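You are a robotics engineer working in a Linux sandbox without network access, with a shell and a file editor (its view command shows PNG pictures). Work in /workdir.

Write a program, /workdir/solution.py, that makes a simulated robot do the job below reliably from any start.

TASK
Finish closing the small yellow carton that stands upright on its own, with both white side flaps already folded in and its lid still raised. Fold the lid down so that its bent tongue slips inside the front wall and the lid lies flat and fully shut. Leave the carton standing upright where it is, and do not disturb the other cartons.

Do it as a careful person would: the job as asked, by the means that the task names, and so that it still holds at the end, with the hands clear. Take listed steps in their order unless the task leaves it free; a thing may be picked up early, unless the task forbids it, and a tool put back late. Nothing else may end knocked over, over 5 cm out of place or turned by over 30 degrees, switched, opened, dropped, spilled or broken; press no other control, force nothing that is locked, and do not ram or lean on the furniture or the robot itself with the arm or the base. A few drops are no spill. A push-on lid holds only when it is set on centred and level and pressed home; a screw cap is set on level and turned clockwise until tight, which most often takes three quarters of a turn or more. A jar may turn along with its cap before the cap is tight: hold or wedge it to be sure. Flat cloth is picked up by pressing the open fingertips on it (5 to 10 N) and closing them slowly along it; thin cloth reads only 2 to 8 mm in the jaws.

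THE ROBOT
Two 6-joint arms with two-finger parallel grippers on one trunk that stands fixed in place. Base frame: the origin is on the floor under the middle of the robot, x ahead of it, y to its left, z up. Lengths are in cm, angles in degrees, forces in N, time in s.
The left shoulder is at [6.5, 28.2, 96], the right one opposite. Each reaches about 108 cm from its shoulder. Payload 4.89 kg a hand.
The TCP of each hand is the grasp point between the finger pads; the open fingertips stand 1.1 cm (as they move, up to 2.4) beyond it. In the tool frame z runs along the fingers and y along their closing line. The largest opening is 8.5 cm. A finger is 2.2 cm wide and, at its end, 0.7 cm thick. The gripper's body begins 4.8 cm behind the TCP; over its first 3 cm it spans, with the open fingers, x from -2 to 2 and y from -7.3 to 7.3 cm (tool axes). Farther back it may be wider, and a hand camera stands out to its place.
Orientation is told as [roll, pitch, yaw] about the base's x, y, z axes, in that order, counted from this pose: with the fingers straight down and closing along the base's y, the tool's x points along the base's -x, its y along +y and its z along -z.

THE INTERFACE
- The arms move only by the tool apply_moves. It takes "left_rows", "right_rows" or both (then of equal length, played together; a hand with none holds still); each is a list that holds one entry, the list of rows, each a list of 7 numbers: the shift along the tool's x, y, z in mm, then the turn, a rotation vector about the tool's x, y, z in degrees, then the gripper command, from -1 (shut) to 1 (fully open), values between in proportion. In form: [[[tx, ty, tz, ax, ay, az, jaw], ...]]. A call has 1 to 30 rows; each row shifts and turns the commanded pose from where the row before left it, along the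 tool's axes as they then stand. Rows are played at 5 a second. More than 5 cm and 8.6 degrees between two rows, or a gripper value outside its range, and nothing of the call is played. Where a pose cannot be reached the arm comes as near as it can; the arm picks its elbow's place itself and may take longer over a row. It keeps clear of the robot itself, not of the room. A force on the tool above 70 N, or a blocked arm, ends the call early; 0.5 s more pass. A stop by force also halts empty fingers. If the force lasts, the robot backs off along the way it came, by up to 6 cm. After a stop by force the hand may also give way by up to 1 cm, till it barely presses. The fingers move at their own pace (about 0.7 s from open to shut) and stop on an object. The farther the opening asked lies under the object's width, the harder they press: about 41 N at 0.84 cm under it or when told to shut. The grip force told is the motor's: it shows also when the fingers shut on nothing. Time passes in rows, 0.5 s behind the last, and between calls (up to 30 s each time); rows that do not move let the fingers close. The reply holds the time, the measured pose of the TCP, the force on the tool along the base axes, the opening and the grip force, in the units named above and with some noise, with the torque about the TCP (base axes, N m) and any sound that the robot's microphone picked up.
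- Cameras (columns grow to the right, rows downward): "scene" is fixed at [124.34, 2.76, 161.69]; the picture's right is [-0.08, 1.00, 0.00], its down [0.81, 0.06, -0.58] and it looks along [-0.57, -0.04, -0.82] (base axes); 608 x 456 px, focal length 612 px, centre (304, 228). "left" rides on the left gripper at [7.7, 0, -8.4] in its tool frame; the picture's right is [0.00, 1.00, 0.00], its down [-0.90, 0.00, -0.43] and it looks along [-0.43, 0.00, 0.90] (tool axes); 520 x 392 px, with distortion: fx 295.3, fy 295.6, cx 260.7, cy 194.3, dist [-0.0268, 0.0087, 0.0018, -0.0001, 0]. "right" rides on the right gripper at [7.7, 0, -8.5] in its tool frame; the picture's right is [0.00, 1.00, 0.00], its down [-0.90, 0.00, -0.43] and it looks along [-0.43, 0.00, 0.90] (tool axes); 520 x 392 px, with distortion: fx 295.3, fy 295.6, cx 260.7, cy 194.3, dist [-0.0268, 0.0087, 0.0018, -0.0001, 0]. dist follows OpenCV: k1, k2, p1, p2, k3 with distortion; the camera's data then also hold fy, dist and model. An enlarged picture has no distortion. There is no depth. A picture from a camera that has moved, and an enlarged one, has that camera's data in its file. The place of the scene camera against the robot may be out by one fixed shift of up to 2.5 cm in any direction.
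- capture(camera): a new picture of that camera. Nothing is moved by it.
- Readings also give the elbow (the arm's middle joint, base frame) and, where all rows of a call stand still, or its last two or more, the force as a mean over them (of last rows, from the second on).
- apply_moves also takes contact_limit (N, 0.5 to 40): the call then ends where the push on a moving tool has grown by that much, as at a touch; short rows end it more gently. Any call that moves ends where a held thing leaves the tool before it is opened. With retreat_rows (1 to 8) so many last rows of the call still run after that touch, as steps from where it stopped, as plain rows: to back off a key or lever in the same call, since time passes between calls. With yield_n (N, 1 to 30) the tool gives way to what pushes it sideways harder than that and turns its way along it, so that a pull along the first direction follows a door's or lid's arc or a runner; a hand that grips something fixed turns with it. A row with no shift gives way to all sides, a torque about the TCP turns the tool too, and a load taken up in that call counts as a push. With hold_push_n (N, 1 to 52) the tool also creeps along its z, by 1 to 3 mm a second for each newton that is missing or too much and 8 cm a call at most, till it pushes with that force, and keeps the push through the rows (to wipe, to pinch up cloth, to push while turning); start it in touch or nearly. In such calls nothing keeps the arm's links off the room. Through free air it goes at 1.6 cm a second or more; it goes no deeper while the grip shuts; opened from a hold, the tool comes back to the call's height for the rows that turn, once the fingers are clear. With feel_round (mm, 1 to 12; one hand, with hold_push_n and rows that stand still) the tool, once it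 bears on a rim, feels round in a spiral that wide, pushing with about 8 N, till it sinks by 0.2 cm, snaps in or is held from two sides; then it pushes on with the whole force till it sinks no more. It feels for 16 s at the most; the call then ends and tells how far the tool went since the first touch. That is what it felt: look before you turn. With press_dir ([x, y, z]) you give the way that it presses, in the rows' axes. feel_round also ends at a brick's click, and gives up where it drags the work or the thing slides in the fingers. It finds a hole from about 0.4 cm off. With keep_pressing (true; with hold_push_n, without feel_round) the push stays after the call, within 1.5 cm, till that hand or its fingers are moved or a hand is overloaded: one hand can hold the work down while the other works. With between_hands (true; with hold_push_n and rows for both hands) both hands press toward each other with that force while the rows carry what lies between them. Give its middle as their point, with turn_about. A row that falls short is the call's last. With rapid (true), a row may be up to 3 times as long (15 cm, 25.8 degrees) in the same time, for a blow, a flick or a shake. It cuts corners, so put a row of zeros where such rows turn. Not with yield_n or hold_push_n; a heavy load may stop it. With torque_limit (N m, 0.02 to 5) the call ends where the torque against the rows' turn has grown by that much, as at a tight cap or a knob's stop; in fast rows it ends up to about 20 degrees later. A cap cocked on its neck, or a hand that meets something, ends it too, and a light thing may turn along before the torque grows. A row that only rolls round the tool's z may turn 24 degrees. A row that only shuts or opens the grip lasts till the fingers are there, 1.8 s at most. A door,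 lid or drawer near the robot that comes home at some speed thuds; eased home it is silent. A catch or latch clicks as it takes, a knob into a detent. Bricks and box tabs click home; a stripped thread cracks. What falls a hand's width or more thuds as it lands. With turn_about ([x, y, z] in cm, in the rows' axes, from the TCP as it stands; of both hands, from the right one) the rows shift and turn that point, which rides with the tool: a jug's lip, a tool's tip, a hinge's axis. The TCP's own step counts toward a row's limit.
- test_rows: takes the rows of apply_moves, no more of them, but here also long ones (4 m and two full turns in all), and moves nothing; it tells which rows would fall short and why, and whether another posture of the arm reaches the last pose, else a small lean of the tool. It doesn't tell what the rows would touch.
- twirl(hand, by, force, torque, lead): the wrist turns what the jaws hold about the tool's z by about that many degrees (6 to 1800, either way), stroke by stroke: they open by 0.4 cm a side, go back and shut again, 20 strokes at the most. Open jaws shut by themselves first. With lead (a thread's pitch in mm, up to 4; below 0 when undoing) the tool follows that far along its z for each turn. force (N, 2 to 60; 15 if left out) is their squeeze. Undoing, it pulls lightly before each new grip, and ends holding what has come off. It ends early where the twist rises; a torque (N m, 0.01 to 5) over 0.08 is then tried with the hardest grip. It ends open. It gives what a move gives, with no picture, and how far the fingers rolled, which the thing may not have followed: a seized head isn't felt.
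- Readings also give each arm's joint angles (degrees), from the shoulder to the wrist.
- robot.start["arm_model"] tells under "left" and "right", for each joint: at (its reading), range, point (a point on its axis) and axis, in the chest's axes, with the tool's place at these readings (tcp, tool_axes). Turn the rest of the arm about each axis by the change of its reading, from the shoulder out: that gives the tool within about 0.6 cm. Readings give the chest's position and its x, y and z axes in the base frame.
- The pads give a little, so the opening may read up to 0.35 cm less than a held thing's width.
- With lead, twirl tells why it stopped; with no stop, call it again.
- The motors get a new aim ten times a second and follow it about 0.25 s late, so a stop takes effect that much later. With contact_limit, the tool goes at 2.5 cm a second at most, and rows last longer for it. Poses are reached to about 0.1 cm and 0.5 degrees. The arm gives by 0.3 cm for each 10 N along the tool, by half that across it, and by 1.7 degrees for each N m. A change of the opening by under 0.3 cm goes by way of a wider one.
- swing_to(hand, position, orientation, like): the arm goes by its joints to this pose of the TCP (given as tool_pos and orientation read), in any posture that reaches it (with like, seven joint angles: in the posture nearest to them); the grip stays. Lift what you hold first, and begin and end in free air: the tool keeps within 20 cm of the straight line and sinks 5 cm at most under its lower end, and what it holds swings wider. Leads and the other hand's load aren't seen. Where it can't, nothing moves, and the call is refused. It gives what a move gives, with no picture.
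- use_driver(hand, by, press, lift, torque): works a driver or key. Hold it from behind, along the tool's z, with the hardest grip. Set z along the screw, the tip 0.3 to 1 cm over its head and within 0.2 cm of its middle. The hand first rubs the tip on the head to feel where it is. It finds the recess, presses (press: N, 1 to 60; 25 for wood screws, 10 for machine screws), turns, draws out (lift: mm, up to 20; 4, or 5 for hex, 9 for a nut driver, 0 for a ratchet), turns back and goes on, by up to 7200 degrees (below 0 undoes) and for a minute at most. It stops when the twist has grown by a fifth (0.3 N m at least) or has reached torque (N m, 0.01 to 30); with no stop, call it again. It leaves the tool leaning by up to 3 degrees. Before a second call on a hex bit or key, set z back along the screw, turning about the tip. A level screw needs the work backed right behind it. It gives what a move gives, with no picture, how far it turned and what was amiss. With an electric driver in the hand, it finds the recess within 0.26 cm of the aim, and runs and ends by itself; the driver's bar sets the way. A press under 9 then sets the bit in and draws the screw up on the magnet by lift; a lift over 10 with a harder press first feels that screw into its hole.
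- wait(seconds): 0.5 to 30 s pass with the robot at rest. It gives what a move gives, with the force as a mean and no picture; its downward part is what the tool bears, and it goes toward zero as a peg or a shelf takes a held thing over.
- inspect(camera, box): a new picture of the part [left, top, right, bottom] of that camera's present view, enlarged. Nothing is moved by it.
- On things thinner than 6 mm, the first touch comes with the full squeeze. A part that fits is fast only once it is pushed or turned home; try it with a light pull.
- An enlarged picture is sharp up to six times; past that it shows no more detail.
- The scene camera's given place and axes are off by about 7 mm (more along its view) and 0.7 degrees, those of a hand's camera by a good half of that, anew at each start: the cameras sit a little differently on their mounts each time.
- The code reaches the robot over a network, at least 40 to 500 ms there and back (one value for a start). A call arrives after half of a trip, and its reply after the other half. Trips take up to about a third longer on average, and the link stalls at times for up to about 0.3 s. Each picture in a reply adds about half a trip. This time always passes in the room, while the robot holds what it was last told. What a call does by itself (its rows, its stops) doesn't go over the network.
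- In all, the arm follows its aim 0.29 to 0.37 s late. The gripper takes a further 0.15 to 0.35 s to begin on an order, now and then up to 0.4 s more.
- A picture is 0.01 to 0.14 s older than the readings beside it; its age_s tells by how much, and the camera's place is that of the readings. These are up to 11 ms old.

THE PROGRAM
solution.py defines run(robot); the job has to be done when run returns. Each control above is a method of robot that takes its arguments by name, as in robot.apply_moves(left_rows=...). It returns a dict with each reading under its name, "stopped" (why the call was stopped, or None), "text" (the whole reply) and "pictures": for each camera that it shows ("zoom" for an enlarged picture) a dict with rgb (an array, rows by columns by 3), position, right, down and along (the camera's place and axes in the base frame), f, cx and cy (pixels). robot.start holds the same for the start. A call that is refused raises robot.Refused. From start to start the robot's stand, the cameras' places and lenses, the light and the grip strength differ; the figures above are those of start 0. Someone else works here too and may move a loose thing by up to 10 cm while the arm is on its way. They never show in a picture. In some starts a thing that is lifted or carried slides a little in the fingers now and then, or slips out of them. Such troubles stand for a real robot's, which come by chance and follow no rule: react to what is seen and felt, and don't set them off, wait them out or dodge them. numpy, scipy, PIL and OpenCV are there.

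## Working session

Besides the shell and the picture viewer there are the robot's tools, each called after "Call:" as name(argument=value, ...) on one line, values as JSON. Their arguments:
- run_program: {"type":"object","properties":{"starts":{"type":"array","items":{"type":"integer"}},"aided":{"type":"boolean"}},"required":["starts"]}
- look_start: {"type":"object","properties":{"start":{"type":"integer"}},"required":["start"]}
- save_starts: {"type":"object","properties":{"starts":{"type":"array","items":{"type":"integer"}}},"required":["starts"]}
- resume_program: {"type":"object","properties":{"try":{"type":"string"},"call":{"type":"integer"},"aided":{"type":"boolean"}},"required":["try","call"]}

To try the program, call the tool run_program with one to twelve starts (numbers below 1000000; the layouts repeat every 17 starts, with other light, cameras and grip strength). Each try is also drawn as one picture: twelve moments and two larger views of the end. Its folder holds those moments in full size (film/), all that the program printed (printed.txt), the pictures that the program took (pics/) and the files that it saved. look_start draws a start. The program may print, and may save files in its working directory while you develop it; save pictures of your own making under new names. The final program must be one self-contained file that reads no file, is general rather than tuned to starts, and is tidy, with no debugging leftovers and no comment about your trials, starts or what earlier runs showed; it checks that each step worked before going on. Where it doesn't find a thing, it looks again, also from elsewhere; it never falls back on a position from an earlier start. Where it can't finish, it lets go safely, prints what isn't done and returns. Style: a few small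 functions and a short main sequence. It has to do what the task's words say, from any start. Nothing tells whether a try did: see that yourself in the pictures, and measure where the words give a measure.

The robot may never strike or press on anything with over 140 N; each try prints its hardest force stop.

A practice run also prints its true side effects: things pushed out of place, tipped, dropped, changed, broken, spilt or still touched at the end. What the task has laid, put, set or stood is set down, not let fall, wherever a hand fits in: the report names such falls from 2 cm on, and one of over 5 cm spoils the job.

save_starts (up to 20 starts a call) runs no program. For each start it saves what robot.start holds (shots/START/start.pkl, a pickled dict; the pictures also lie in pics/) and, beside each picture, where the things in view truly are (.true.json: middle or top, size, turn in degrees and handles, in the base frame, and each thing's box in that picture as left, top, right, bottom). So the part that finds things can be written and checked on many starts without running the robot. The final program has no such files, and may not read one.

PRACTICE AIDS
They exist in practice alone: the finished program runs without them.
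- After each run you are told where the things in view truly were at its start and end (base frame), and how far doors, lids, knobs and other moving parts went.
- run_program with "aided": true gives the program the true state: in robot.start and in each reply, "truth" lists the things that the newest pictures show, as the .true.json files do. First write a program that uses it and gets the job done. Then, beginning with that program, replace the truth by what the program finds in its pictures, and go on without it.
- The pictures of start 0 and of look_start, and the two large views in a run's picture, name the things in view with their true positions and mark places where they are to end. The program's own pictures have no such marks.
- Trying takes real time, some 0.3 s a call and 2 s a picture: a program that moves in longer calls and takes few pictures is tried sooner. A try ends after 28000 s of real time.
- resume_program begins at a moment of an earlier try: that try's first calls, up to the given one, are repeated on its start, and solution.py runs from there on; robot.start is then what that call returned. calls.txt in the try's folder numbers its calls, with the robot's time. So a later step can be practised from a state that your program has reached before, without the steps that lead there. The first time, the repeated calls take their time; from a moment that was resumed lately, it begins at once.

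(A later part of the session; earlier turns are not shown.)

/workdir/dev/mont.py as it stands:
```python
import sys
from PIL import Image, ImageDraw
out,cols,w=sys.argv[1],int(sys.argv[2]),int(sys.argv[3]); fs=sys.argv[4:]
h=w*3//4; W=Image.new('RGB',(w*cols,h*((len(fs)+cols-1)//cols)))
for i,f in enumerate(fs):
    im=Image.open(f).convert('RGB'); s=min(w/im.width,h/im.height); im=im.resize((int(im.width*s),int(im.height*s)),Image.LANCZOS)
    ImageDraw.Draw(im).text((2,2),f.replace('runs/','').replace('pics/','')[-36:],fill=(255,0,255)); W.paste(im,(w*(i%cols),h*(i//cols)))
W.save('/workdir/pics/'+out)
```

Call:
run_program(starts=[9,12,15,13], aided=true)

```text
start 9: the program ran to its end; ended at 59 s after 32 calls; force stops 0; side effects: carton was pushed out of place; picture: runs/008_start9/film.png
truly, at the start (base frame, cm): carton lid middle [93.2, 0.0, 84.5], turned to 25.0 degrees (shut 90.0, open 0.0)
truly, at the end (base frame, cm): carton lid middle [97.2, -0.3, 82.4], turned to 90.0 degrees (shut 90.0, open 0.0); top tuck middle [91.2, -27.9, 83.2], turned to 0.0 degrees (shut 90.0, open 0.0); top lid middle [93.7, -26.9, 82.8], turned to -8.0 degrees (shut 90.0, open 0.0); top far-side dust flap middle [94.0, -24.4, 80.4], turned to 10.0 degrees (shut 90.0, open 0.0); carton panel middle [97.8, -25.2, 82.5], turned to 86.0 degrees (shut 0.0, open 90.0); rubber band middle [81.4, -39.2, 78.1], turned 22.0 degrees; top tuck middle [88.4, -36.6, 78.8], turned to 0.0 degrees (shut 90.0, open 0.0); top tuck middle [88.4, -36.4, 78.6], turned to 0.0 degrees (shut 90.0, open 0.0); top tuck middle [88.4, -36.2, 78.4], turned to 0.0 degrees (shut 90.0, open 0.0); top tuck middle [88.5, -36.1, 78.3], turned to 0.0 degrees (shut 90.0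, open 0.0); top tuck middle [88.5, -35.9, 78.1], turned to 0.0 degrees (shut 90.0, open 0.0); carton panel middle [96.9, -23.0, 80.3], turned to 86.0 degrees (shut 0.0, open 90.0); top far-side dust flap middle [92.6, -32.4, 78.8], turned to 0.0 degrees (shut 90.0, open 0.0); top lid middle [91.2, -36.7, 78.8], turned to 0.0 degrees (shut 90.0, open 0.0); top lid middle [91.2, -36.6, 78.6], turned to 0.0 degrees (shut 90.0, open 0.0); top lid middle [91.2, -36.6, 78.4], turned to 0.0 degrees (shut 90.0, open 0.0)
truly, parts that move: carton lid turns from 90 (shut) to 0 (open) degrees: 25 at the start, 24.9 to 90 on the way, 90 at the end; carton lid turns from 90 (shut) to 0 (open) degrees: 25 at the start, 25 to 25 on the way, 25 at the end; lid tuck turns from 90 (shut) to 0 (open) degrees: 100 at the start, 100 to 100 on the way, 100 at the end; label-side dust flap turns from 90 (shut) to 0 (open) degrees: 90 at the start, 90 to 90 on the way, 90 at the end; far-side dust flap turns from 90 (shut) to 0 (open) degrees: 90 at the start, 90 to 90 on the way, 90 at the end; carton lid turns from 90 (shut) to 0 (open) degrees: 4 at the start, 4 to 4 on the way, 4 at the end; far-side dust flap turns from 90 (shut) to 0 (open) degrees: 5.8 at the start, 5.8 to 5.8 on the way, 5.8 at the end; lid tuck turns from 90 (shut) to 0 (open) degrees: 0 at the start, 0 to 0 on the way, 0 at the end
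The lid lies flat; its tongue clicked home.

start 12: the program ran to its end; ended at 98 s after 45 calls; force stops 0; side effects: none; picture: runs/008_start12/film.png
truly, at the start (base frame, cm): carton lid middle [88.2, -5.0, 84.5], turned to 25.0 degrees (shut 90.0, open 0.0); rubber band middle [76.4, -44.2, 78.1], turned 22.0 degrees; top tuck middle [86.2, -32.9, 83.2], turned to 0.0 degrees (shut 90.0, open 0.0); top tuck middle [83.5, -41.5, 78.8], turned to 0.0 degrees (shut 90.0, open 0.0); top tuck middle [83.4, -41.4, 78.6], turned to 0.0 degrees (shut 90.0, open 0.0); top tuck middle [83.4, -41.2, 78.4], turned to 0.0 degrees (shut 90.0, open 0.0); top tuck middle [83.5, -41.1, 78.3], turned to 0.0 degrees (shut 90.0, open 0.0); top tuck middle [83.5, -40.9, 78.1], turned to 0.0 degrees (shut 90.0, open 0.0); top lid middle [86.2, -41.7, 78.8], turned to 0.0 degrees (shut 90.0, open 0.0); top lid middle [88.7, -31.9, 82.8], turned to -8.0 degrees (shut 90.0, open 0.0); top far-side dust flap middle [87.6, -37.4, 78.8], turned to 0.0 degrees (shut 90.0, open 0.0); top tuck middle [85.6, -57.9, 82.1], turned to 12.0 degrees (shut 90.0, open 0.0); top lid middle [87.3, -55.8, 81.4], turned to 10.0 degrees (shut 90.0, open 0.0); top label-side dust flap middle [88.2, -54.9, 81.4], turned to -12.0 degrees (shut 90.0, open 0.0); top lid middle [87.4, -55.8, 80.8], turned to 2.0 degrees (shut 90.0, open 0.0); top lid middle [87.4, -55.6, 80.4], turned to -0.0 degrees (shut 90.0, open 0.0)
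truly, at the end (base frame, cm): carton lid middle [86.7, -5.0, 82.4], turned to 90.0 degrees (shut 90.0, open 0.0); top tuck middle [86.2, -32.9, 83.2], turned to 0.0 degrees (shut 90.0, open 0.0); top lid middle [88.7, -31.9, 82.8], turned to -8.0 degrees (shut 90.0, open 0.0); top far-side dust flap middle [89.0, -29.4, 80.4], turned to 10.0 degrees (shut 90.0, open 0.0); carton panel middle [92.8, -30.2, 82.5], turned to 86.0 degrees (shut 0.0, open 90.0); carton panel middle [91.9, -28.0, 80.3], turned to 86.0 degrees (shut 0.0, open 90.0); label-side dust flap middle [86.6, -6.1, 82.3], turned to 90.0 degrees (shut 90.0, open 0.0); lid tuck middle [84.8, -5.0, 81.9], turned to 99.3 degrees (shut 90.0, open 0.0); far-side dust flap middle [93.3, 16.8, 80.1], turned to 0.2 degrees (shut 90.0, open 0.0); side panel middle [93.6, -32.2, 80.3], turned to 86.0 degrees (shut 0.0, open 90.0); bottom far-side dust flap middle [95.0, -26.9, 80.2], turned to 5.0 degrees (shut 90.0, open 0.0); top far-side dust flap middle [87.6, -37.4, 78.8], turned to 0.0 degrees (shut 90.0, open 0.0); top tuck middle [83.5, -41.5, 78.8], turned to 0.0 degrees (shut 90.0, open 0.0); top tuck middle [83.4, -41.4, 78.6], turned to 0.0 degrees (shut 90.0, open 0.0); top tuck middle [83.4, -41.2, 78.4], turned to 0.0 degrees (shut 90.0, open 0.0); top tuck middle [83.5, -41.1, 78.3], turned to 0.0 degrees (shut 90.0, open 0.0)
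truly, parts that move: carton lid turns from 90 (shut) to 0 (open) degrees: 25 at the start, 25 to 90 on the way, 90 at the end; top tuck turns from 90 (shut) to 0 (open) degrees: 0 at the start, 0 to 0 on the way, 0 at the end; top tuck turns from 90 (shut) to 0 (open) degrees: 0 at the start, 0 to 0 on the way, 0 at the end; top tuck turns from 90 (shut) to 0 (open) degrees: 0 at the start, 0 to 0 on the way, 0 at the end; top tuck turns from 90 (shut) to 0 (open) degrees: 0 at the start, 0 to 0 on the way, 0 at the end; top tuck turns from 90 (shut) to 0 (open) degrees: 0 at the start, 0 to 0 on the way, 0 at the end; top tuck turns from 90 (shut) to 0 (open) degrees: 0 at the start, 0 to 0 on the way, 0 at the end; top lid turns from 90 (shut) to 0 (open) degrees: 0 at the start, 0 to 0 on the way, 0 at the end
The lid lies flat; its tongue clicked home.

start 15: the program ran to its end; ended at 71 s after 36 calls; force stops 0; side effects: carton was pushed out of place; picture: runs/008_start15/film.png
truly, at the start (base frame, cm): carton lid middle [88.2, 0.0, 84.5], turned to 25.0 degrees (shut 90.0, open 0.0); rubber band middle [76.4, -39.2, 78.1], turned 22.0 degrees; top tuck middle [86.2, -27.9, 83.2], turned to 0.0 degrees (shut 90.0, open 0.0); top lid middle [88.7, -26.9, 82.8], turned to -8.0 degrees (shut 90.0, open 0.0); top tuck middle [83.4, -36.6, 78.8], turned to 0.0 degrees (shut 90.0, open 0.0); top tuck middle [83.4, -36.4, 78.6], turned to 0.0 degrees (shut 90.0, open 0.0); top tuck middle [83.4, -36.2, 78.4], turned to 0.0 degrees (shut 90.0, open 0.0); top tuck middle [83.5, -36.1, 78.3], turned to 0.0 degrees (shut 90.0, open 0.0); top tuck middle [83.5, -35.9, 78.1], turned to 0.0 degrees (shut 90.0, open 0.0)
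truly, at the end (base frame, cm): carton lid middle [80.2, 5.8, 82.4], turned to 90.0 degrees (shut 90.0, open 0.0); top tuck middle [86.2, -27.9, 83.2], turned to 0.0 degrees (shut 90.0, open 0.0); top lid middle [88.7, -26.9, 82.8], turned to -8.0 degrees (shut 90.0, open 0.0); far-side dust flap middle [80.5, 6.9, 82.3], turned to 90.0 degrees (shut 90.0, open 0.0); carton panel middle [92.8, -25.2, 82.5], turned to 86.0 degrees (shut 0.0, open 90.0); top far-side dust flap middle [89.0, -24.4, 80.4], turned to 10.0 degrees (shut 90.0, open 0.0); lid tuck middle [78.3, 6.2, 81.8], turned to 99.2 degrees (shut 90.0, open 0.0); label-side dust flap middle [79.8, 4.7, 82.3], turned to 90.0 degrees (shut 90.0, open 0.0); carton panel middle [91.9, -23.0, 80.3], turned to 86.0 degrees (shut 0.0, open 90.0); top tuck middle [83.4, -36.6, 78.8], turned to 0.0 degrees (shut 90.0, open 0.0); top tuck middle [83.4, -36.4, 78.6], turned to 0.0 degrees (shut 90.0, open 0.0); top far-side dust flap middle [87.6, -32.4, 78.8], turned to 0.0 degrees (shut 90.0, open 0.0); top tuck middle [83.4, -36.2, 78.4], turned to 0.0 degrees (shut 90.0, open 0.0); top tuck middle [83.5, -36.1, 78.3], turned to 0.0 degrees (shut 90.0, open 0.0); top tuck middle [83.5, -35.9, 78.1], turned to 0.0 degrees (shut 90.0, open 0.0); rubber band middle [76.4, -39.2, 78.1], turned 22.0 degrees
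truly, parts that move: carton lid turns from 90 (shut) to 0 (open) degrees: 25 at the start, 25 to 90 on the way, 90 at the end; top tuck turns from 90 (shut) to 0 (open) degrees: 0 at the start, 0 to 0 on the way, 0 at the end; top lid turns from 90 (shut) to 0 (open) degrees: -8 at the start, -8 to -8 on the way, -8 at the end; top tuck turns from 90 (shut) to 0 (open) degrees: 0 at the start, 0 to 0 on the way, 0 at the end; top tuck turns from 90 (shut) to 0 (open) degrees: 0 at the start, 0 to 0 on the way, 0 at the end; top tuck turns from 90 (shut) to 0 (open) degrees: 0 at the start, 0 to 0 on the way, 0 at the end; top tuck turns from 90 (shut) to 0 (open) degrees: 0 at the start, 0 to 0 on the way, 0 at the end; top tuck turns from 90 (shut) to 0 (open) degrees: 0 at the start, 0 to 0 on the way, 0 at the end
The lid lies flat; its tongue clicked home.

start 13: the program ran to its end; ended at 76 s after 31 calls; force stops 0; side effects: carton was pushed out of place; picture: runs/008_start13/film.png
truly, at the start (base frame, cm): carton lid middle [88.2, 0.0, 84.5], turned to 25.0 degrees (shut 90.0, open 0.0); rubber band middle [76.4, -39.2, 78.1], turned 22.0 degrees; top tuck middle [86.2, -27.9, 83.2], turned to 0.0 degrees (shut 90.0, open 0.0); top tuck middle [83.4, -36.6, 78.8], turned to 0.0 degrees (shut 90.0, open 0.0); top tuck middle [83.4, -36.4, 78.6], turned to 0.0 degrees (shut 90.0, open 0.0); top tuck middle [83.4, -36.2, 78.4], turned to 0.0 degrees (shut 90.0, open 0.0); top tuck middle [83.5, -36.1, 78.3], turned to 0.0 degrees (shut 90.0, open 0.0); top tuck middle [83.5, -35.9, 78.1], turned to 0.0 degrees (shut 90.0, open 0.0); top lid middle [88.7, -26.9, 82.8], turned to -8.0 degrees (shut 90.0, open 0.0); top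 lid middle [86.2, -36.7, 78.8], turned to 0.0 degrees (shut 90.0, open 0.0); lid tuck middle [86.9, 0.0, 86.0], turned to 100.0 degrees (shut 90.0, open 0.0); top far-side dust flap middle [87.6, -32.4, 78.8], turned to 0.0 degrees (shut 90.0, open 0.0); top far-side dust flap middle [89.0, -24.4, 80.4], turned to 10.0 degrees (shut 90.0, open 0.0); far-side dust flap middle [87.1, 1.1, 82.3], turned to 90.0 degrees (shut 90.0, open 0.0); top label-side dust flap middle [90.5, -28.3, 80.2], turned to 6.0 degrees (shut 90.0, open 0.0); label-side dust flap middle [86.9, -1.1, 82.3], turned to 90.0 degrees (shut 90.0, open 0.0)
truly, at the end (base frame, cm): carton lid middle [87.3, -7.3, 82.4], turned to 90.0 degrees (shut 90.0, open 0.0); top tuck middle [86.2, -27.9, 83.2], turned to 0.0 degrees (shut 90.0, open 0.0); top lid middle [88.7, -26.9, 82.8], turned to -8.0 degrees (shut 90.0, open 0.0); carton panel middle [92.8, -25.2, 82.5], turned to 86.0 degrees (shut 0.0, open 90.0); top far-side dust flap middle [89.0, -24.4, 80.4], turned to 10.0 degrees (shut 90.0, open 0.0); lid tuck middle [86.7, -9.2, 81.8], turned to 99.2 degrees (shut 90.0, open 0.0); far-side dust flap middle [86.3, -6.9, 82.3], turned to 90.0 degrees (shut 90.0, open 0.0); carton panel middle [91.9, -23.0, 80.3], turned to 86.0 degrees (shut 0.0, open 90.0); label-side dust flap middle [88.3, -7.8, 82.3], turned to 90.0 degrees (shut 90.0, open 0.0); top tuck middle [83.4, -36.6, 78.8], turned to 0.0 degrees (shut 90.0, open 0.0); top far-side dust flap middle [87.6, -32.4, 78.8], turned to 0.0 degrees (shut 90.0, open 0.0); top tuck middle [83.4, -36.4, 78.6], turned to 0.0 degrees (shut 90.0, open 0.0); top tuck middle [83.4, -36.2, 78.4], turned to 0.0 degrees (shut 90.0, open 0.0); top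 tuck middle [83.5, -36.1, 78.3], turned to 0.0 degrees (shut 90.0, open 0.0); top tuck middle [83.5, -35.9, 78.1], turned to 0.0 degrees (shut 90.0, open 0.0); far-side dust flap middle [93.3, 21.8, 80.1], turned to 0.2 degrees (shut 90.0, open 0.0)
truly, parts that move: carton lid turns from 90 (shut) to 0 (open) degrees: 25 at the start, 25 to 90 on the way, 90 at the end; top tuck turns from 90 (shut) to 0 (open) degrees: 0 at the start, 0 to 0 on the way, 0 at the end; top tuck turns from 90 (shut) to 0 (open) degrees: 0 at the start, 0 to 0 on the way, 0 at the end; top tuck turns from 90 (shut) to 0 (open) degrees: 0 at the start, 0 to 0 on the way, 0 at the end; top tuck turns from 90 (shut) to 0 (open) degrees: 0 at the start, 0 to 0 on the way, 0 at the end; top tuck turns from 90 (shut) to 0 (open) degrees: 0 at the start, 0 to 0 on the way, 0 at the end; top tuck turns from 90 (shut) to 0 (open) degrees: 0 at the start, 0 to 0 on the way, 0 at the end; top lid turns from 90 (shut) to 0 (open) degrees: -8 at the start, -8 to -8 on the way, -8 at the end
The lid lies flat; its tongue clicked home.
```

```bash
cd /workdir; tail -n 50 runs/008_*/dev.txt | cut -c1-150
```

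```text
==> runs/008_start12/dev.txt <==
case stale
rec d=52 [86.92 -5.85 82.  ] yaw 0.2 lid 25.8 m 0.974 
  test every row is in reach
rec d=20 None 
MEASURE left 25 None 
rec d=61 [86.85 -5.72 82.16] yaw -0.0 lid 26.1 m 0.972 
  test every row is in reach
rec d=20 [87.02 -4.36 82.34] yaw 0.2 lid 22.8 m 0.906 err [ 0.02  0.64 -0.16] 0.2
MEASURE right 25 None 
rec d=52 [86.97 -5.96 81.9 ] yaw -0.0 lid 25.6 m 0.974 
  test every row is in reach
rec d=20 [86.9  -4.46 82.35] yaw -0.3 lid 22.6 m 0.955 err [-0.1   0.54 -0.15] -0.3
rec d=20 [86.84 -4.48 82.39] yaw 0.1 lid 23.9 m 0.980 err [-0.16  0.52 -0.11] 0.1
MEASURE right 25 [86.84 -4.47 82.39] yaw 0.1 lid 23.9 m 0.980 err [-0.16  0.53 -0.11]
rec d=20 [86.53 -4.5  82.55] yaw 0.6 lid 67.8 m 0.985 err [-0.27  0.5   0.05] -0.4
  test every row is in reach
rec d=20 [86.67 -4.5  82.31] yaw 0.2 lid 66.7 m 0.974 err [-0.13  0.5  -0.19] -0.8
rec d=20 [86.56 -4.5  82.59] yaw 0.4 lid 67.9 m 0.985 err [-0.24  0.5   0.09] -0.6
MEASURE right 25 [86.8  -4.5  82.25] yaw 0.4 lid 67.9 m 0.985 err [ 0.    0.5  -0.25]
  move 89.0 right [85.68, -4.51, 85.14] [-0.1, -25.0, 0.7] [0.2, 0.0, 1.5] ['heard: click', 'stopped in row 23 (right hand): the force on the tool cha
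rec d=20 [86.44 -4.51 82.64] yaw 1.0 lid 92.2 m 0.971 err [-0.26  0.49  0.14] -0.0

==> runs/008_start13/dev.txt <==
case [([0, -8, 0], -20, 90)]
carried to [86.98 -8.   78.  ]
--- start
rec d=52 [87.58 -6.28 82.82] yaw 72.3 lid 27.1 m 0.943 
  test every row is in reach
rec d=20 [87.36 -6.81 82.26] yaw 68.9 lid 23.3 m 0.960 err [ 0.06  0.39 -0.24] -2.1
rec d=20 [87.24 -6.88 82.24] yaw 70.6 lid 24.4 m 0.913 err [-0.06  0.32 -0.26] -0.4
MEASURE right 25 [87.18 -6.97 82.4 ] yaw 70.6 lid 24.4 m 0.913 err [-0.12  0.23 -0.1 ]
  move 65.0 right [86.52, -7.61, 85.13] [-0.1, -24.8, 50.1] [0.8, -0.6, 0.7] ['heard: click', 'stopped in row 24 (right hand): the force on the tool c
rec d=20 [87.22 -7.13 82.39] yaw 69.5 lid 89.4 m 0.962 err [-0.08  0.17 -0.11] -1.5

==> runs/008_start15/dev.txt <==
case [([-8, 6, 0], 30, -40)]
carried to [78.98  6.   78.  ]
--- start
rec d=61 None 
rec d=74 None 
rec d=92 None 
rec d=47 [80.11  5.81 82.11] yaw -11.2 lid 24.5 m 0.959 
  test every row is in reach
rec d=20 [80.36  6.21 82.77] yaw -11.4 lid 24.7 m 0.984 err [0.06 0.41 0.27] 1.6
rec d=20 [80.54  6.13 82.61] yaw -11.8 lid 24.8 m 0.986 err [0.24 0.33 0.11] 1.2
MEASURE left 25 [80.46  6.17 82.72] yaw -11.8 lid 24.8 m 0.986 err [0.16 0.37 0.22]
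  move 63.1 left [79.32, 6.47, 85.12] [-0.1, -25.0, -11.8] [-0.6, 0.2, 0.9] ['heard: click', 'stopped in row 24 (left hand): the force on the tool cha
rec d=20 [80.38  6.18 82.71] yaw -12.2 lid 89.6 m 0.978 err [0.18 0.38 0.21] -0.2

==> runs/008_start9/dev.txt <==
case [([6, 0, 0], 10, 12)]
carried to [97.98  0.   78.  ]
--- start
rec d=58 [96.78 -1.45 82.55] yaw 21.9 lid 26.1 m 0.923 
  test right hand would fall short: row 2 (row 2: joint 3 at its end (1 is at the shoul
  test every row is in reach
rec d=20 [98.62  0.43 82.47] yaw 24.2 lid 23.1 m 0.909 err [ 1.32  0.63 -0.03] 2.2
rec d=20 [98.42  0.33 81.9 ] yaw 22.2 lid 23.9 m 0.942 err [ 1.12  0.53 -0.6 ] 0.2
MEASURE right 35 [97.68 -0.01 82.76] yaw 22.2 lid 23.9 m 0.942 err [0.38 0.19 0.26]
  move 50.9 right [96.23, -0.69, 85.06] [0.0, -35.0, 22.3] [-0.2, 0.5, 1.5] ['heard: click', 'stopped in row 26 (right hand): the force on the tool ch
rec d=20 [98.21  0.17 82.15] yaw 21.6 lid 91.8 m 0.985 err [ 1.01  0.47 -0.35] -0.4
```

```bash
cd /workdir && cat -n dev/main.py
```

```text
     1	"""Shut the lone upright carton by folding its lid about the hinge with the shut fingertips.
     2	
     3	The carton is found by fitting a drawing of its coloured faces to the hand cameras' pictures.
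     4	Its own frame has the origin in the middle of the rim, x toward the hinge and z up.
     5	Lengths are in cm, angles in degrees, forces in N.
     6	"""
     7	from collections import namedtuple
     8	from itertools import product
     9	
    10	import cv2
    11	import numpy as np
    12	from scipy.optimize import minimize
    13	from scipy.spatial.transform import Rotation
    14	
    15	# lid is 0 when upright and 90 when flat; match tells how well a picture agrees, up to 1.
    16	Carton = namedtuple("Carton", "place yaw lid match", defaults=[0.0])
    17	
    18	SIDE, LID, TONGUE, TONGUE_BEND = 4.5, 4.3, 1.27, 100
    19	RAISED, SHUT = 25, 87
    20	ANY_LID, ANY_YAW = (RAISED, 45, 65, 90), range(-180, 180, 20)
    21	
    22	# Each face's print: patches as their yellowness and their corners in parts of the face.
    23	YELLOW, WHITE, BLUE, LETTERS = 1.0, 0.0, -0.35, 0.55
    24	WHOLE = [(0, 0), (1, 0), (1, 1), (0, 1)]
    25	PRINT = {
    26	    "front": [(YELLOW, WHOLE), (BLUE, [(0, .73), (1, .8), (1, 1), (0, 1)]),
    27	              (WHITE, [(.27, .18), (.73, .18), (.73, .56), (.27, .56)])],
    28	    "right": [(YELLOW, [(.71, 0), (1, 0), (1, 1), (.84, 1)])],
    29	    "back": [(YELLOW, WHOLE), (BLUE, [(0, .72), (1, .72), (1, 1), (0, 1)])],
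    30	    "left": [(YELLOW, WHOLE), (BLUE, [(.81, 0), (1, 0), (1, .46)]),
    31	             (LETTERS, [(.13, .08), (.57, .08), (.57, .49), (.13, .49)])],
    32	    "lid": [(YELLOW, [(0, 0), (.38, 0), (.62, 1), (0, 1)]),
    33	            (LETTERS, [(.09, .68), (.39, .68), (.39, .86), (.09, .86)])],
    34	    "tongue": [(YELLOW, [(.04, 0), (.96, 0), (.96, .65), (.86, 1), (.14, 1), (.04, .65)])],
    35	}
    36	BARE_EDGE = 0.015           # the part of a face that is unprinted along each fold
    37	WINDOW = 12.0               # the width round a carton in which drawing and picture are compared
    38	FIRST_MATCH = 0.9           # needed to tell the carton from the others
    39	LATER_MATCH = 0.82          # needed to see it again at the same place
    40	
    41	FINGERS_DOWN = np.diag([-1.0, 1.0, -1.0])
    42	FINGERTIP = np.array([1.1, 0.7, 2.4])       # a corner of the shut fingertips, in tool axes
    43	SIGHT = np.array([-4.5, 0.0, 19.5])         # from the camera to a carton seen closely, in tool axes
    44	LOOKOUT = np.array([74.0, 24.0, 114.0])     # the left hand's place high over the table
    45	LOOKOUT_AIMS = ((25, 20), (-15, 20), (55, 5))       # heading toward the other hand, and lean
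    46	PUSH_RADIUS, PUSH_FORCE = 3.3, 4.0
    47	ROUNDS = 6
    48	
    49	
    50	class Trouble(Exception):
    51	    """The job cannot go on."""
    52	
    53	
    54	# ---------------------------------------------------------------- the carton in a picture
    55	
    56	def turn_z(angle):
    57	    return Rotation.from_rotvec([0, 0, np.radians(angle)]).as_matrix()
    58	
    59	
    60	def wrapped(angle):
    61	    return (angle + 180) % 360 - 180
    62	
    63	
    64	def folded(angle):
    65	    """The direction, in the carton's frame, of card folded forward from upright by this angle."""
    66	    return np.array([-np.sin(np.radians(angle)), 0.0, np.cos(np.radians(angle))])
    67	
    68	
    69	def faces(lid):
    70	    """Each outer face as one corner and two edges, in the order of PRINT."""
    71	    x, y, z = SIDE * np.eye(3)
    72	    hinge, top, tongue = (x - y) / 2, LID * folded(lid), folded(lid + TONGUE_BEND)
    73	    above_rim = np.clip(top[2] / max(-tongue[2], 0.01), 0, TONGUE)
    74	    return np.array([(-hinge - z, -y, z), (hinge - x - z, x, z), (hinge - z, y, z),
    75	                     (hinge + y - z, -x, z), (hinge, y, top), (hinge + top, y, above_rim * tongue)])
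    76	
    77	
    78	def soften(image, size):
    79	    return cv2.GaussianBlur(cv2.resize(image, (size, size), interpolation=cv2.INTER_AREA), (0, 0), 1)
    80	
    81	
    82	class View:
    83	    """A picture with its camera, kept as a map of how yellow each pixel is."""
    84	
    85	    def __init__(self, picture):
    86	        red, _, blue = cv2.split(cv2.GaussianBlur(np.float32(picture["rgb"]), (0, 0), 0.7))
    87	        self.yellow = (red - blue) / (red + blue + 10)
    88	        self.size = np.array(self.yellow.shape[::-1])
    89	        self.eye = np.array(picture["position"], float)
    90	        self.axes = np.array([picture["right"], picture["down"], picture["along"]], float)
    91	        self.f, self.centre = picture["f"], np.array([picture["cx"], picture["cy"]])
    92	
    93	    def project(self, points):
    94	        local = (points - self.eye) @ self.axes.T
    95	        return self.centre + self.f * local[..., :2] / local[..., 2:], local[..., 2]
    96	
    97	    def grid(self, depth):
    98	        """Places at this depth, at most WINDOW apart, that cover the picture."""
    99	        counts = np.ceil(self.size * depth / (self.f * WINDOW)).astype(int)
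   100	        pixels = [(np.array(cell) + 0.5) * self.size / counts for cell in np.ndindex(*counts)]
   101	        return [self.eye + depth * np.append((p - self.centre) / self.f, 1) @ self.axes for p in pixels]
   102	
   103	    def crop(self, place, width, size):
   104	        """The square of this width round a place, as size by size pixels."""
   105	        pixel, depth = self.project(place)
   106	        step = self.f * width / depth / (2 * size)
   107	        warp = np.column_stack([step * np.eye(2), pixel - step * (size - 0.5)])
   108	        flags = cv2.INTER_LINEAR | cv2.WARP_INVERSE_MAP
   109	        return soften(cv2.warpAffine(self.yellow, warp, (2 * size, 2 * size), flags=flags), size)
   110	
   111	    def draw(self, carton, size, margin):
   112	        """What the crop of WINDOW round this carton should show, and a mask wider than it by margin."""
   113	        fine, mask = np.zeros((4 * size, 4 * size), np.float32), np.zeros((size, size), np.uint8)
   114	        middle, depth = self.project(carton.place)
   115	        scale, corners = size * depth / (self.f * WINDOW), []
   116	        for face, patches in zip(faces(carton.lid) @ turn_z(carton.yaw).T, PRINT.values()):
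   117	            origin = carton.place + face[0]
   118	            in_sight = np.linalg.det([face[1], face[2], self.eye - origin]) > 0
   119	            for colour, shape in [(WHITE, WHOLE)] + (patches if in_sight else []):
   120	                pixels, _ = self.project(origin + np.clip(shape, BARE_EDGE, 1 - BARE_EDGE) @ face[1:])
   121	                corners.append((pixels - middle) * scale + size / 2)
   122	                if in_sight:
   123	                    cv2.fillConvexPoly(fine, np.int32(16 * (4 * corners[-1] - 0.5)), colour, shift=4)
   124	        outline = cv2.convexHull(np.int32(np.vstack(corners)))
   125	        cv2.fillConvexPoly(mask, outline, 1)
   126	        cv2.polylines(mask, [outline], True, 1, round(2 * margin * size / WINDOW))
   127	        return soften(fine, size), mask
   128	
   129	
   130	def rough_fits(view, places, lids, size=36):
   131	    """Slide drawings of the carton about the places; gives the three likeliest separate spots."""
   132	    fits, spots = [], []
   133	    for place in places:
   134	        seen = view.crop(place, 2 * WINDOW, 2 * size)
   135	        if seen.max() < YELLOW / 3:
   136	            continue
   137	        for yaw, lid in product(ANY_YAW, lids):
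   138	            drawn, mask = view.draw(Carton(place, yaw, lid), size, margin=0.9)
   139	            scores = cv2.matchTemplate(seen, drawn, cv2.TM_CCOEFF_NORMED, mask=mask)
   140	            _, match, _, corner = cv2.minMaxLoc(np.where(scores < 1, scores, 0))
   141	            shift = (np.array(corner) / size - 0.5) * WINDOW @ view.axes[:2]
   142	            fits.append(Carton(place + shift, yaw, lid, match))
   143	    while fits and len(spots) < 3:
   144	        spots.append(max(fits, key=lambda fit: fit.match))
   145	        pixel, depth = view.project(spots[-1].place)
   146	        apart = view.f * SIDE / 2 / depth
   147	        fits = [fit for fit in fits if np.linalg.norm(view.project(fit.place)[0] - pixel) > apart]
   148	    return spots
   149	
   150	
   151	def fine_fit(view, guess, size=96):
   152	    """Refine a guess's place, yaw and lid angle."""
   153	    steps = np.array([0.3 * view.axes[0], 0.3 * view.axes[1], 0.05 * (guess.place - view.eye)])
   154	
   155	    def varied(x):
   156	        return Carton(guess.place + x[:3] @ steps, guess.yaw + 6 * x[3], guess.lid + 6 * x[4])
   157	
   158	    def mismatch(x):
   159	        drawn, mask = view.draw(varied(x), size, margin=0.3)
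   160	        seen = view.crop(varied(x).place, WINDOW, size)
   161	        return -np.corrcoef(seen[mask > 0], drawn[mask > 0])[0, 1]
   162	
   163	    x = np.zeros(5)
   164	    for spread in (1.0, -0.5):
   165	        options = dict(initial_simplex=np.vstack([x, x + spread * np.eye(5)]), xatol=0.05, maxfev=200)
   166	        x = minimize(mismatch, x, method="Nelder-Mead", bounds=[(-4, 4)] * 5, options=options).x
   167	    return varied(x)._replace(match=-mismatch(x))
   168	
   169	
   170	def recognise(view, place, least_match):
   171	    """The upright carton that a picture shows near this place, or None."""
   172	    places = [view.eye + k * (place - view.eye) for k in (0.88, 1, 1.13)]
   173	    fits = [fine_fit(view, guess) for guess in rough_fits(view, places, ANY_LID)]
   174	    return max((fit for fit in fits if fit.match >= least_match), key=lambda fit: fit.match, default=None)
   175	
   176	
   177	def triangulate(sightings):
   178	    """Where the lines of sight (eye, place) meet; the distance along each counts only a little."""
   179	    rays = [(place - eye) / np.linalg.norm(place - eye) for eye, place in sightings]
   180	    weights = [np.eye(3) - 0.99 * np.outer(ray, ray) for ray in rays]
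   181	    return np.linalg.solve(sum(weights), sum(w @ place for w, (_, place) in zip(weights, sightings)))
   182	
   183	
   184	# ---------------------------------------------------------------- the arms
   185	
   186	def tool_axes(heading, lean):
   187	    """The fingers leaning from straight down toward a heading."""
   188	    return Rotation.from_euler("ZY", [heading, -lean], degrees=True).as_matrix() @ FINGERS_DOWN
   189	
   190	
   191	class Arm:
   192	    """One arm with its camera. A pose is (position, tool axes); the fingers are kept shut."""
   193	
   194	    def __init__(self, robot, hand):
   195	        self.robot, self.hand, self.reply = robot, hand, robot.start
   196	        self.side = 1 if hand == "left" else -1
   197	        self.first_view = View(robot.start["pictures"][hand])
   198	        self.first_position, self.first_axes = self.pose()
   199	        self.camera = (self.first_view.eye - self.first_position) @ self.first_axes
   200	
   201	    def pose(self):
   202	        turn = Rotation.from_euler("xyz", self.reply[self.hand + "_orientation"], degrees=True)
   203	        return np.array(self.reply[self.hand + "_tool_pos"]), turn.as_matrix() @ FINGERS_DOWN
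   204	
   205	    def rows(self, poses, step):
   206	        rows, (position, axes) = [], self.pose()
   207	        for goal, goal_axes in poses:
   208	            shift, turn = goal - position, Rotation.from_matrix(axes.T @ goal_axes).as_rotvec(degrees=True)
   209	            count = 1 + int(max(np.linalg.norm(shift) / step, np.linalg.norm(turn) / 7))
   210	            for _ in range(count):
   211	                rows.append(np.r_[10 * shift @ axes / count, turn / count, -1].tolist())
   212	                axes = axes @ Rotation.from_rotvec(turn / count, degrees=True).as_matrix()
   213	            position = goal
   214	        return rows
   215	
   216	    def reaches(self, poses):
   217	        return "fall short" not in self.robot.test_rows(**{self.hand + "_rows": [self.rows(poses, 100)]})["text"]
   218	
   219	    def follow(self, poses, step, **limits):
   220	        """Move through the poses, by at most step a row, until they end or the hand is stopped."""
   221	        rows = self.rows(poses, step)
   222	        for first in range(0, len(rows), 30):
   223	            self.reply = self.robot.apply_moves(**{self.hand + "_rows": [rows[first:first + 30]]}, **limits)
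   224	            if self.reply["stopped"]:
   225	                break
   226	        return self.reply
   227	
   228	    def go_to(self, pose, step=3.0):
   229	        self.follow([pose], step)
   230	        if np.linalg.norm(self.pose()[0] - pose[0]) > 1.5:
   231	            raise Trouble(f"the {self.hand} hand did not get to where it was sent")
   232	
   233	    def look(self, place=None):
   234	        """A new picture: the whole view, or enlarged round a place."""
   235	        size = self.first_view.size
   236	        middle = half = size / 2
   237	        if place is not None:
   238	            position, axes = self.pose()
   239	            pixel, depth = self.first_view.project(self.first_position + self.first_axes @ axes.T @ (place - position))
   240	            half = half * min(1, 1.3 * WINDOW * self.first_view.f / depth / size[1])
   241	            middle = np.clip(pixel, half, size - half)
   242	        box = np.rint(np.r_[middle - half, middle + half]).astype(int).tolist()
   243	        return View(self.robot.inspect(camera=self.hand, box=box)["pictures"]["zoom"])
   244	
   245	
   246	# ---------------------------------------------------------------- the job
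   247	
   248	def lookout(arm, aim=LOOKOUT_AIMS[0]):
   249	    return LOOKOUT * [1, arm.side, 1], tool_axes(-arm.side * aim[0], aim[1])
   250	
   251	
   252	def facing(arm, carton, lean):
   253	    """Tool axes that face the carton's front wall as squarely as suits this arm."""
   254	    easiest = -20 * arm.side
   255	    return tool_axes(easiest + np.clip(wrapped(carton.yaw - easiest), -30, 30), lean)
   256	
   257	
   258	def viewpoint(arm, carton, lean):
   259	    axes = facing(arm, carton, lean)
   260	    return carton.place - axes @ (SIGHT + arm.camera), axes
   261	
   262	
   263	def stroke(arm, carton, lean):
   264	    """Poses that take the fingertips down behind the lid, round its hinge and just below the rim."""
   265	    axes, to_base = facing(arm, carton, lean), turn_z(carton.yaw)
   266	    leading = np.clip(3 * (to_base @ folded(145)) @ axes, -1, 1)
   267	    hinge = carton.place + to_base @ [SIDE / 2, 0, 0] - axes @ (FINGERTIP * [*leading[:2], 1])
   268	    arc = [hinge + PUSH_RADIUS * to_base @ folded(angle) for angle in np.linspace(carton.lid - 25, 90, 22)]
   269	    return [(position, axes) for position in [arc[0] + [0, 0, 2.5], *arc, arc[-1] - [0, 0, 1]]]
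   270	
   271	
   272	def working_lean(arm, carton):
   273	    """The least lean of the fingers at which the arm reaches the whole job with some to spare."""
   274	    farther = carton._replace(place=carton.place + [1, 0, 0])
   275	    for lean in (25, 35, 45, 55):
   276	        path = stroke(arm, farther, lean)
   277	        if arm.reaches([viewpoint(arm, farther, lean), path[0], path[-1]]):
   278	            return lean
   279	    raise Trouble("the carton is out of reach")
   280	
   281	
   282	def find_carton(arms, lids):
   283	    """Search the table from one lookout after another, checking the likeliest spots enlarged."""
   284	    for arm in arms:
   285	        arm.go_to(lookout(arm))
   286	    for aim, arm in product(LOOKOUT_AIMS, arms):
   287	        arm.go_to(lookout(arm, aim))
   288	        view = arm.look()
   289	        places = [place for depth in np.geomspace(30, 66, 6) for place in view.grid(depth)]
   290	        for spot in rough_fits(view, places, lids):
   291	            carton = recognise(arm.look(spot.place), spot.place, FIRST_MATCH)
   292	            if carton and min(abs(carton.lid - lid) for lid in lids) < 20:
   293	                return carton
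   294	    raise Trouble("the upright carton was not found")
   295	
   296	
   297	def look_closely(arm, carton, lean, tolerance):
   298	    """The carton as seen now from near by, or None if it is no longer there; and the camera's place."""
   299	    arm.go_to(viewpoint(arm, carton, lean))
   300	    view = arm.look(carton.place)
   301	    seen = recognise(view, carton.place, LATER_MATCH)
   302	    same = (seen and np.linalg.norm(seen.place - carton.place) < tolerance
   303	            and abs(wrapped(seen.yaw - carton.yaw)) < 20)
   304	    return seen if same else None, view.eye
   305	
   306	
   307	def measure(arm, carton, lean):
   308	    """Fix the carton's place from a low and a steep view; None if it has been moved meanwhile."""
   309	    low, low_eye = look_closely(arm, carton, min(lean + 22, 62), tolerance=4)
   310	    if not low:
   311	        return None
   312	    steep, steep_eye = look_closely(arm, low, lean, tolerance=1.5)
   313	    if not steep:
   314	        return None
   315	    return steep._replace(place=triangulate([(low_eye, low.place), (steep_eye, steep.place)]))
   316	
   317	
   318	def fold_lid(arm, carton, lean):
   319	    """Fold the lid until it bears on the rim, then lift off. Tells whether the tongue clicked home."""
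   320	    above, behind, *arc = stroke(arm, carton, lean)
   321	    arm.go_to(above, step=2.0)
   322	    if not arm.follow([behind], step=0.5, contact_limit=PUSH_FORCE)["stopped"]:
   323	        arm.follow(arc, step=0.3, contact_limit=PUSH_FORCE)
   324	    clicked = "click" in arm.reply["text"]
   325	    arm.go_to(above, step=1.0)
   326	    return clicked
   327	
   328	
   329	def shut_carton(arms):
   330	    """Find, measure, fold and look, until the lid is seen flat. Tells whether the tongue clicked."""
   331	    carton, lids, clicked = None, [RAISED], False
   332	    for _ in range(ROUNDS):
   333	        if not carton:
   334	            carton = find_carton(arms, lids)
   335	            arm = max(arms, key=lambda each: each.side * carton.place[1])
   336	        lean = working_lean(arm, carton)
   337	        carton = measure(arm, carton, lean)
   338	        if carton and carton.lid < SHUT:
   339	            clicked |= fold_lid(arm, carton, lean)
   340	            carton, _ = look_closely(arm, carton, lean, tolerance=3)
   341	            lids = ANY_LID
   342	        if carton and carton.lid >= SHUT:
   343	            return clicked
   344	    raise Trouble("the lid was never seen lying flat")
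   345	
   346	
   347	def withdraw(arm):
   348	    position, axes = arm.pose()
   349	    rise = [(position + [0, 0, 3], axes)] if position[2] < LOOKOUT[2] - 3 else []
   350	    arm.follow(rise + [lookout(arm)], step=3.0)
   351	
   352	
   353	def run(robot):
   354	    arms = [Arm(robot, "left"), Arm(robot, "right")]
   355	    try:
   356	        clicked = shut_carton(arms)
   357	        print("The lid lies flat;", "its tongue clicked home." if clicked else "no click of its tongue was heard.")
   358	    except (Trouble, robot.Refused) as trouble:
   359	        print(f"Closing the carton is not done: {trouble}.")
   360	    for arm in arms:
   361	        withdraw(arm)
```

```bash
cd /workdir && ls runs dev && cat dev/wrap.py && cat dev/p_move.py && ls runs/008_start15 runs/008_start15/pics && cat runs/008_start15/dev.txt | cut -c1-220
```

```text
dev:
e1.py
e2.py
e3.py
e4.py
kin.py
lib.py
main.py
mont.py
p_false.py
p_move.py
reach.py
rect.py
t1.py
t2.py
wrap.py

runs:
002_start1
003_start2
004_start2
005_start0
005_start1
005_start3
005_start4
005_start5
005_start6
005_start7
005_start8
006_start9
007_start11
007_start3
007_start7
008_start12
008_start13
008_start15
008_start9

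# ---- dev wrapper
import pickle, time
np.set_printoptions(precision=2,suppress=True)
LOG=[]; OUT=open('dev.txt','w')
def say(*a): print(*a,file=OUT,flush=True)
def fmt(c): return 'None' if not c else f"{c.place} yaw {c.yaw:.1f} lid {c.lid:.1f} m {c.match:.3f}"
class Spy:
    def __init__(s,r): s.r=r; s.start=r.start; s.Refused=r.Refused; s.last=None
    def __getattr__(s,n):
        def f(**k):
            r=getattr(s.r,n)(**k)
            if n=='inspect': s.last=r
            if n=='test_rows': say('  test',r['text'][:80])
            if n=='apply_moves':
                s.moved=r; h='left' if 'left_rows' in k else 'right'
                if r['stopped'] or 'heard' in r['text'] or 'short' in r['text']: say('  move',r['time'],h,r[h+'_tool_pos'],r[h+'_orientation'],r[h+'_contact_force'],[l[:70] for l in r['text'].split('\n')[1:] if not l.startswith(('left_','right_','chest','left j','right j'))])
            return r
        return f
SPY=None
def true_place(near):
    for t in SPY.last.get('truth',[]):
        if t['name']=='open carton' and t['tilt']<3 and np.linalg.norm(np.array(t['centre'][:2])-near[:2])<5: return np.r_[t['centre'][:2],82.5],t['yaw']+90
    return None
_rec,_meas,_run=recognise,measure,run
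def recognise(view,place,m):
    c=_rec(view,place,m); t=true_place(c.place if c else place)
    LOG.append((SPY.last['pictures']['zoom'],place,t))
    say('rec d=%.0f'%np.linalg.norm(place-view.eye),fmt(c),'' if not(t and c) else f'err {c.place-t[0]} {c.yaw-t[1]:.1f}')
    return c
def measure(arm,carton,lean):
    c=_meas(arm,carton,lean); t=true_place(carton.place)
    say('MEASURE',arm.hand,lean,fmt(c),'' if not(t and c) else f'err {c.place-t[0]}')
    return c
def prelude(robot): pass
def run(robot):
    global SPY
    SPY=Spy(robot)
    try: prelude(SPY); _run(SPY)
    finally: pickle.dump(LOG,open('log.pkl','wb'))
def restart(robot):
    st=dict(robot.wait(seconds=.5)); st['pictures']={h:robot.capture(camera=h)['pictures'][h] for h in ('left','right')}
    robot.start=st; say('--- start')
def carry(robot,moves):
    g=Rig(robot); c,yaw=centre(robot.start); h='right'
    g.move('left',[60,35,112])
    for d,a0,turn in moves:
        def at(c,az,z): return c+turn_z(az)@[-1.1,0,3.7+z]
        g.move(h,at(c,a0,12)-turn_z(a0)@[4,0,0],ori(a0,38)); g.move(h,at(c,a0,0),step=1.5); g.grip(h,4.15,3)
        g.move(h,at(c,a0,.6),step=.5); c=c+d
        g.move(h,at(c,a0+turn,.6),ori(a0+turn,38),step=1,turn=5); g.move(h,at(c,a0+turn,0),step=.3); g.grip(h,6.5,2)
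        g.move(h,at(c,a0+turn,12)-turn_z(a0+turn)@[8,0,0],step=1.5)
    g.jaw[h]=1.; g.move(h,[65,-25,105],DOWN); say('carried to',c); restart(robot)
def prelude(robot):
    global find_carton, stroke
    case=CASES[round(robot.start['left_tool_pos'][0],2)]; say('case',case)
    if case=='stale':
        real=find_carton; n=[]
        def find_carton(arms,lids):
            c=real(arms,lids); n.append(1)
            return c._replace(place=c.place+{1:[4,9,0],2:[-4,-3,0]}.get(len(n),[0,0,0]))
        rs=stroke; m=[]
        def stroke(arm,c,lean):
            p=rs(arm,c,lean); m.append(len(n))
            return p[:-7] if m.count(3)==2 else p
    else: carry(robot,case)
runs/008_start15:
calls.txt
dev.txt
film
film.png
log.pkl
pics
printed.txt
solution.py

runs/008_start15/pics:
000_left.json
000_left.png
000_right.json
000_right.png
000_scene.json
000_scene.png
015_left.json
015_left.png
016_right.json
016_right.png
021_zoom.json
021_zoom.png
022_zoom.json
022_zoom.png
024_zoom.json
024_zoom.png
025_zoom.json
025_zoom.png
027_zoom.json
027_zoom.png
028_zoom.json
028_zoom.png
032_zoom.json
032_zoom.png
035_zoom.json
035_zoom.png
042_zoom.json
042_zoom.png
case [([-8, 6, 0], 30, -40)]
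carried to [78.98  6.   78.  ]
--- start
rec d=61 None 
rec d=74 None 
rec d=92 None 
rec d=47 [80.11  5.81 82.11] yaw -11.2 lid 24.5 m 0.959 
  test every row is in reach
rec d=20 [80.36  6.21 82.77] yaw -11.4 lid 24.7 m 0.984 err [0.06 0.41 0.27] 1.6
rec d=20 [80.54  6.13 82.61] yaw -11.8 lid 24.8 m 0.986 err [0.24 0.33 0.11] 1.2
MEASURE left 25 [80.46  6.17 82.72] yaw -11.8 lid 24.8 m 0.986 err [0.16 0.37 0.22]
  move 63.1 left [79.32, 6.47, 85.12] [-0.1, -25.0, -11.8] [-0.6, 0.2, 0.9] ['heard: click', 'stopped in row 24 (left hand): the force on the tool changed by as muc']
rec d=20 [80.38  6.18 82.71] yaw -12.2 lid 89.6 m 0.978 err [0.18 0.38 0.21] -0.2
```

```bash
cd /workdir && python3 dev/mont.py m1.png 3 500 runs/008_start15/pics/021_zoom.png runs/008_start15/pics/022_zoom.png runs/008_start15/pics/024_zoom.png runs/008_start15/pics/025_zoom.png runs/008_start15/pics/027_zoom.png runs/008_start15/pics/028_zoom.png
```

```text
(no output)
```

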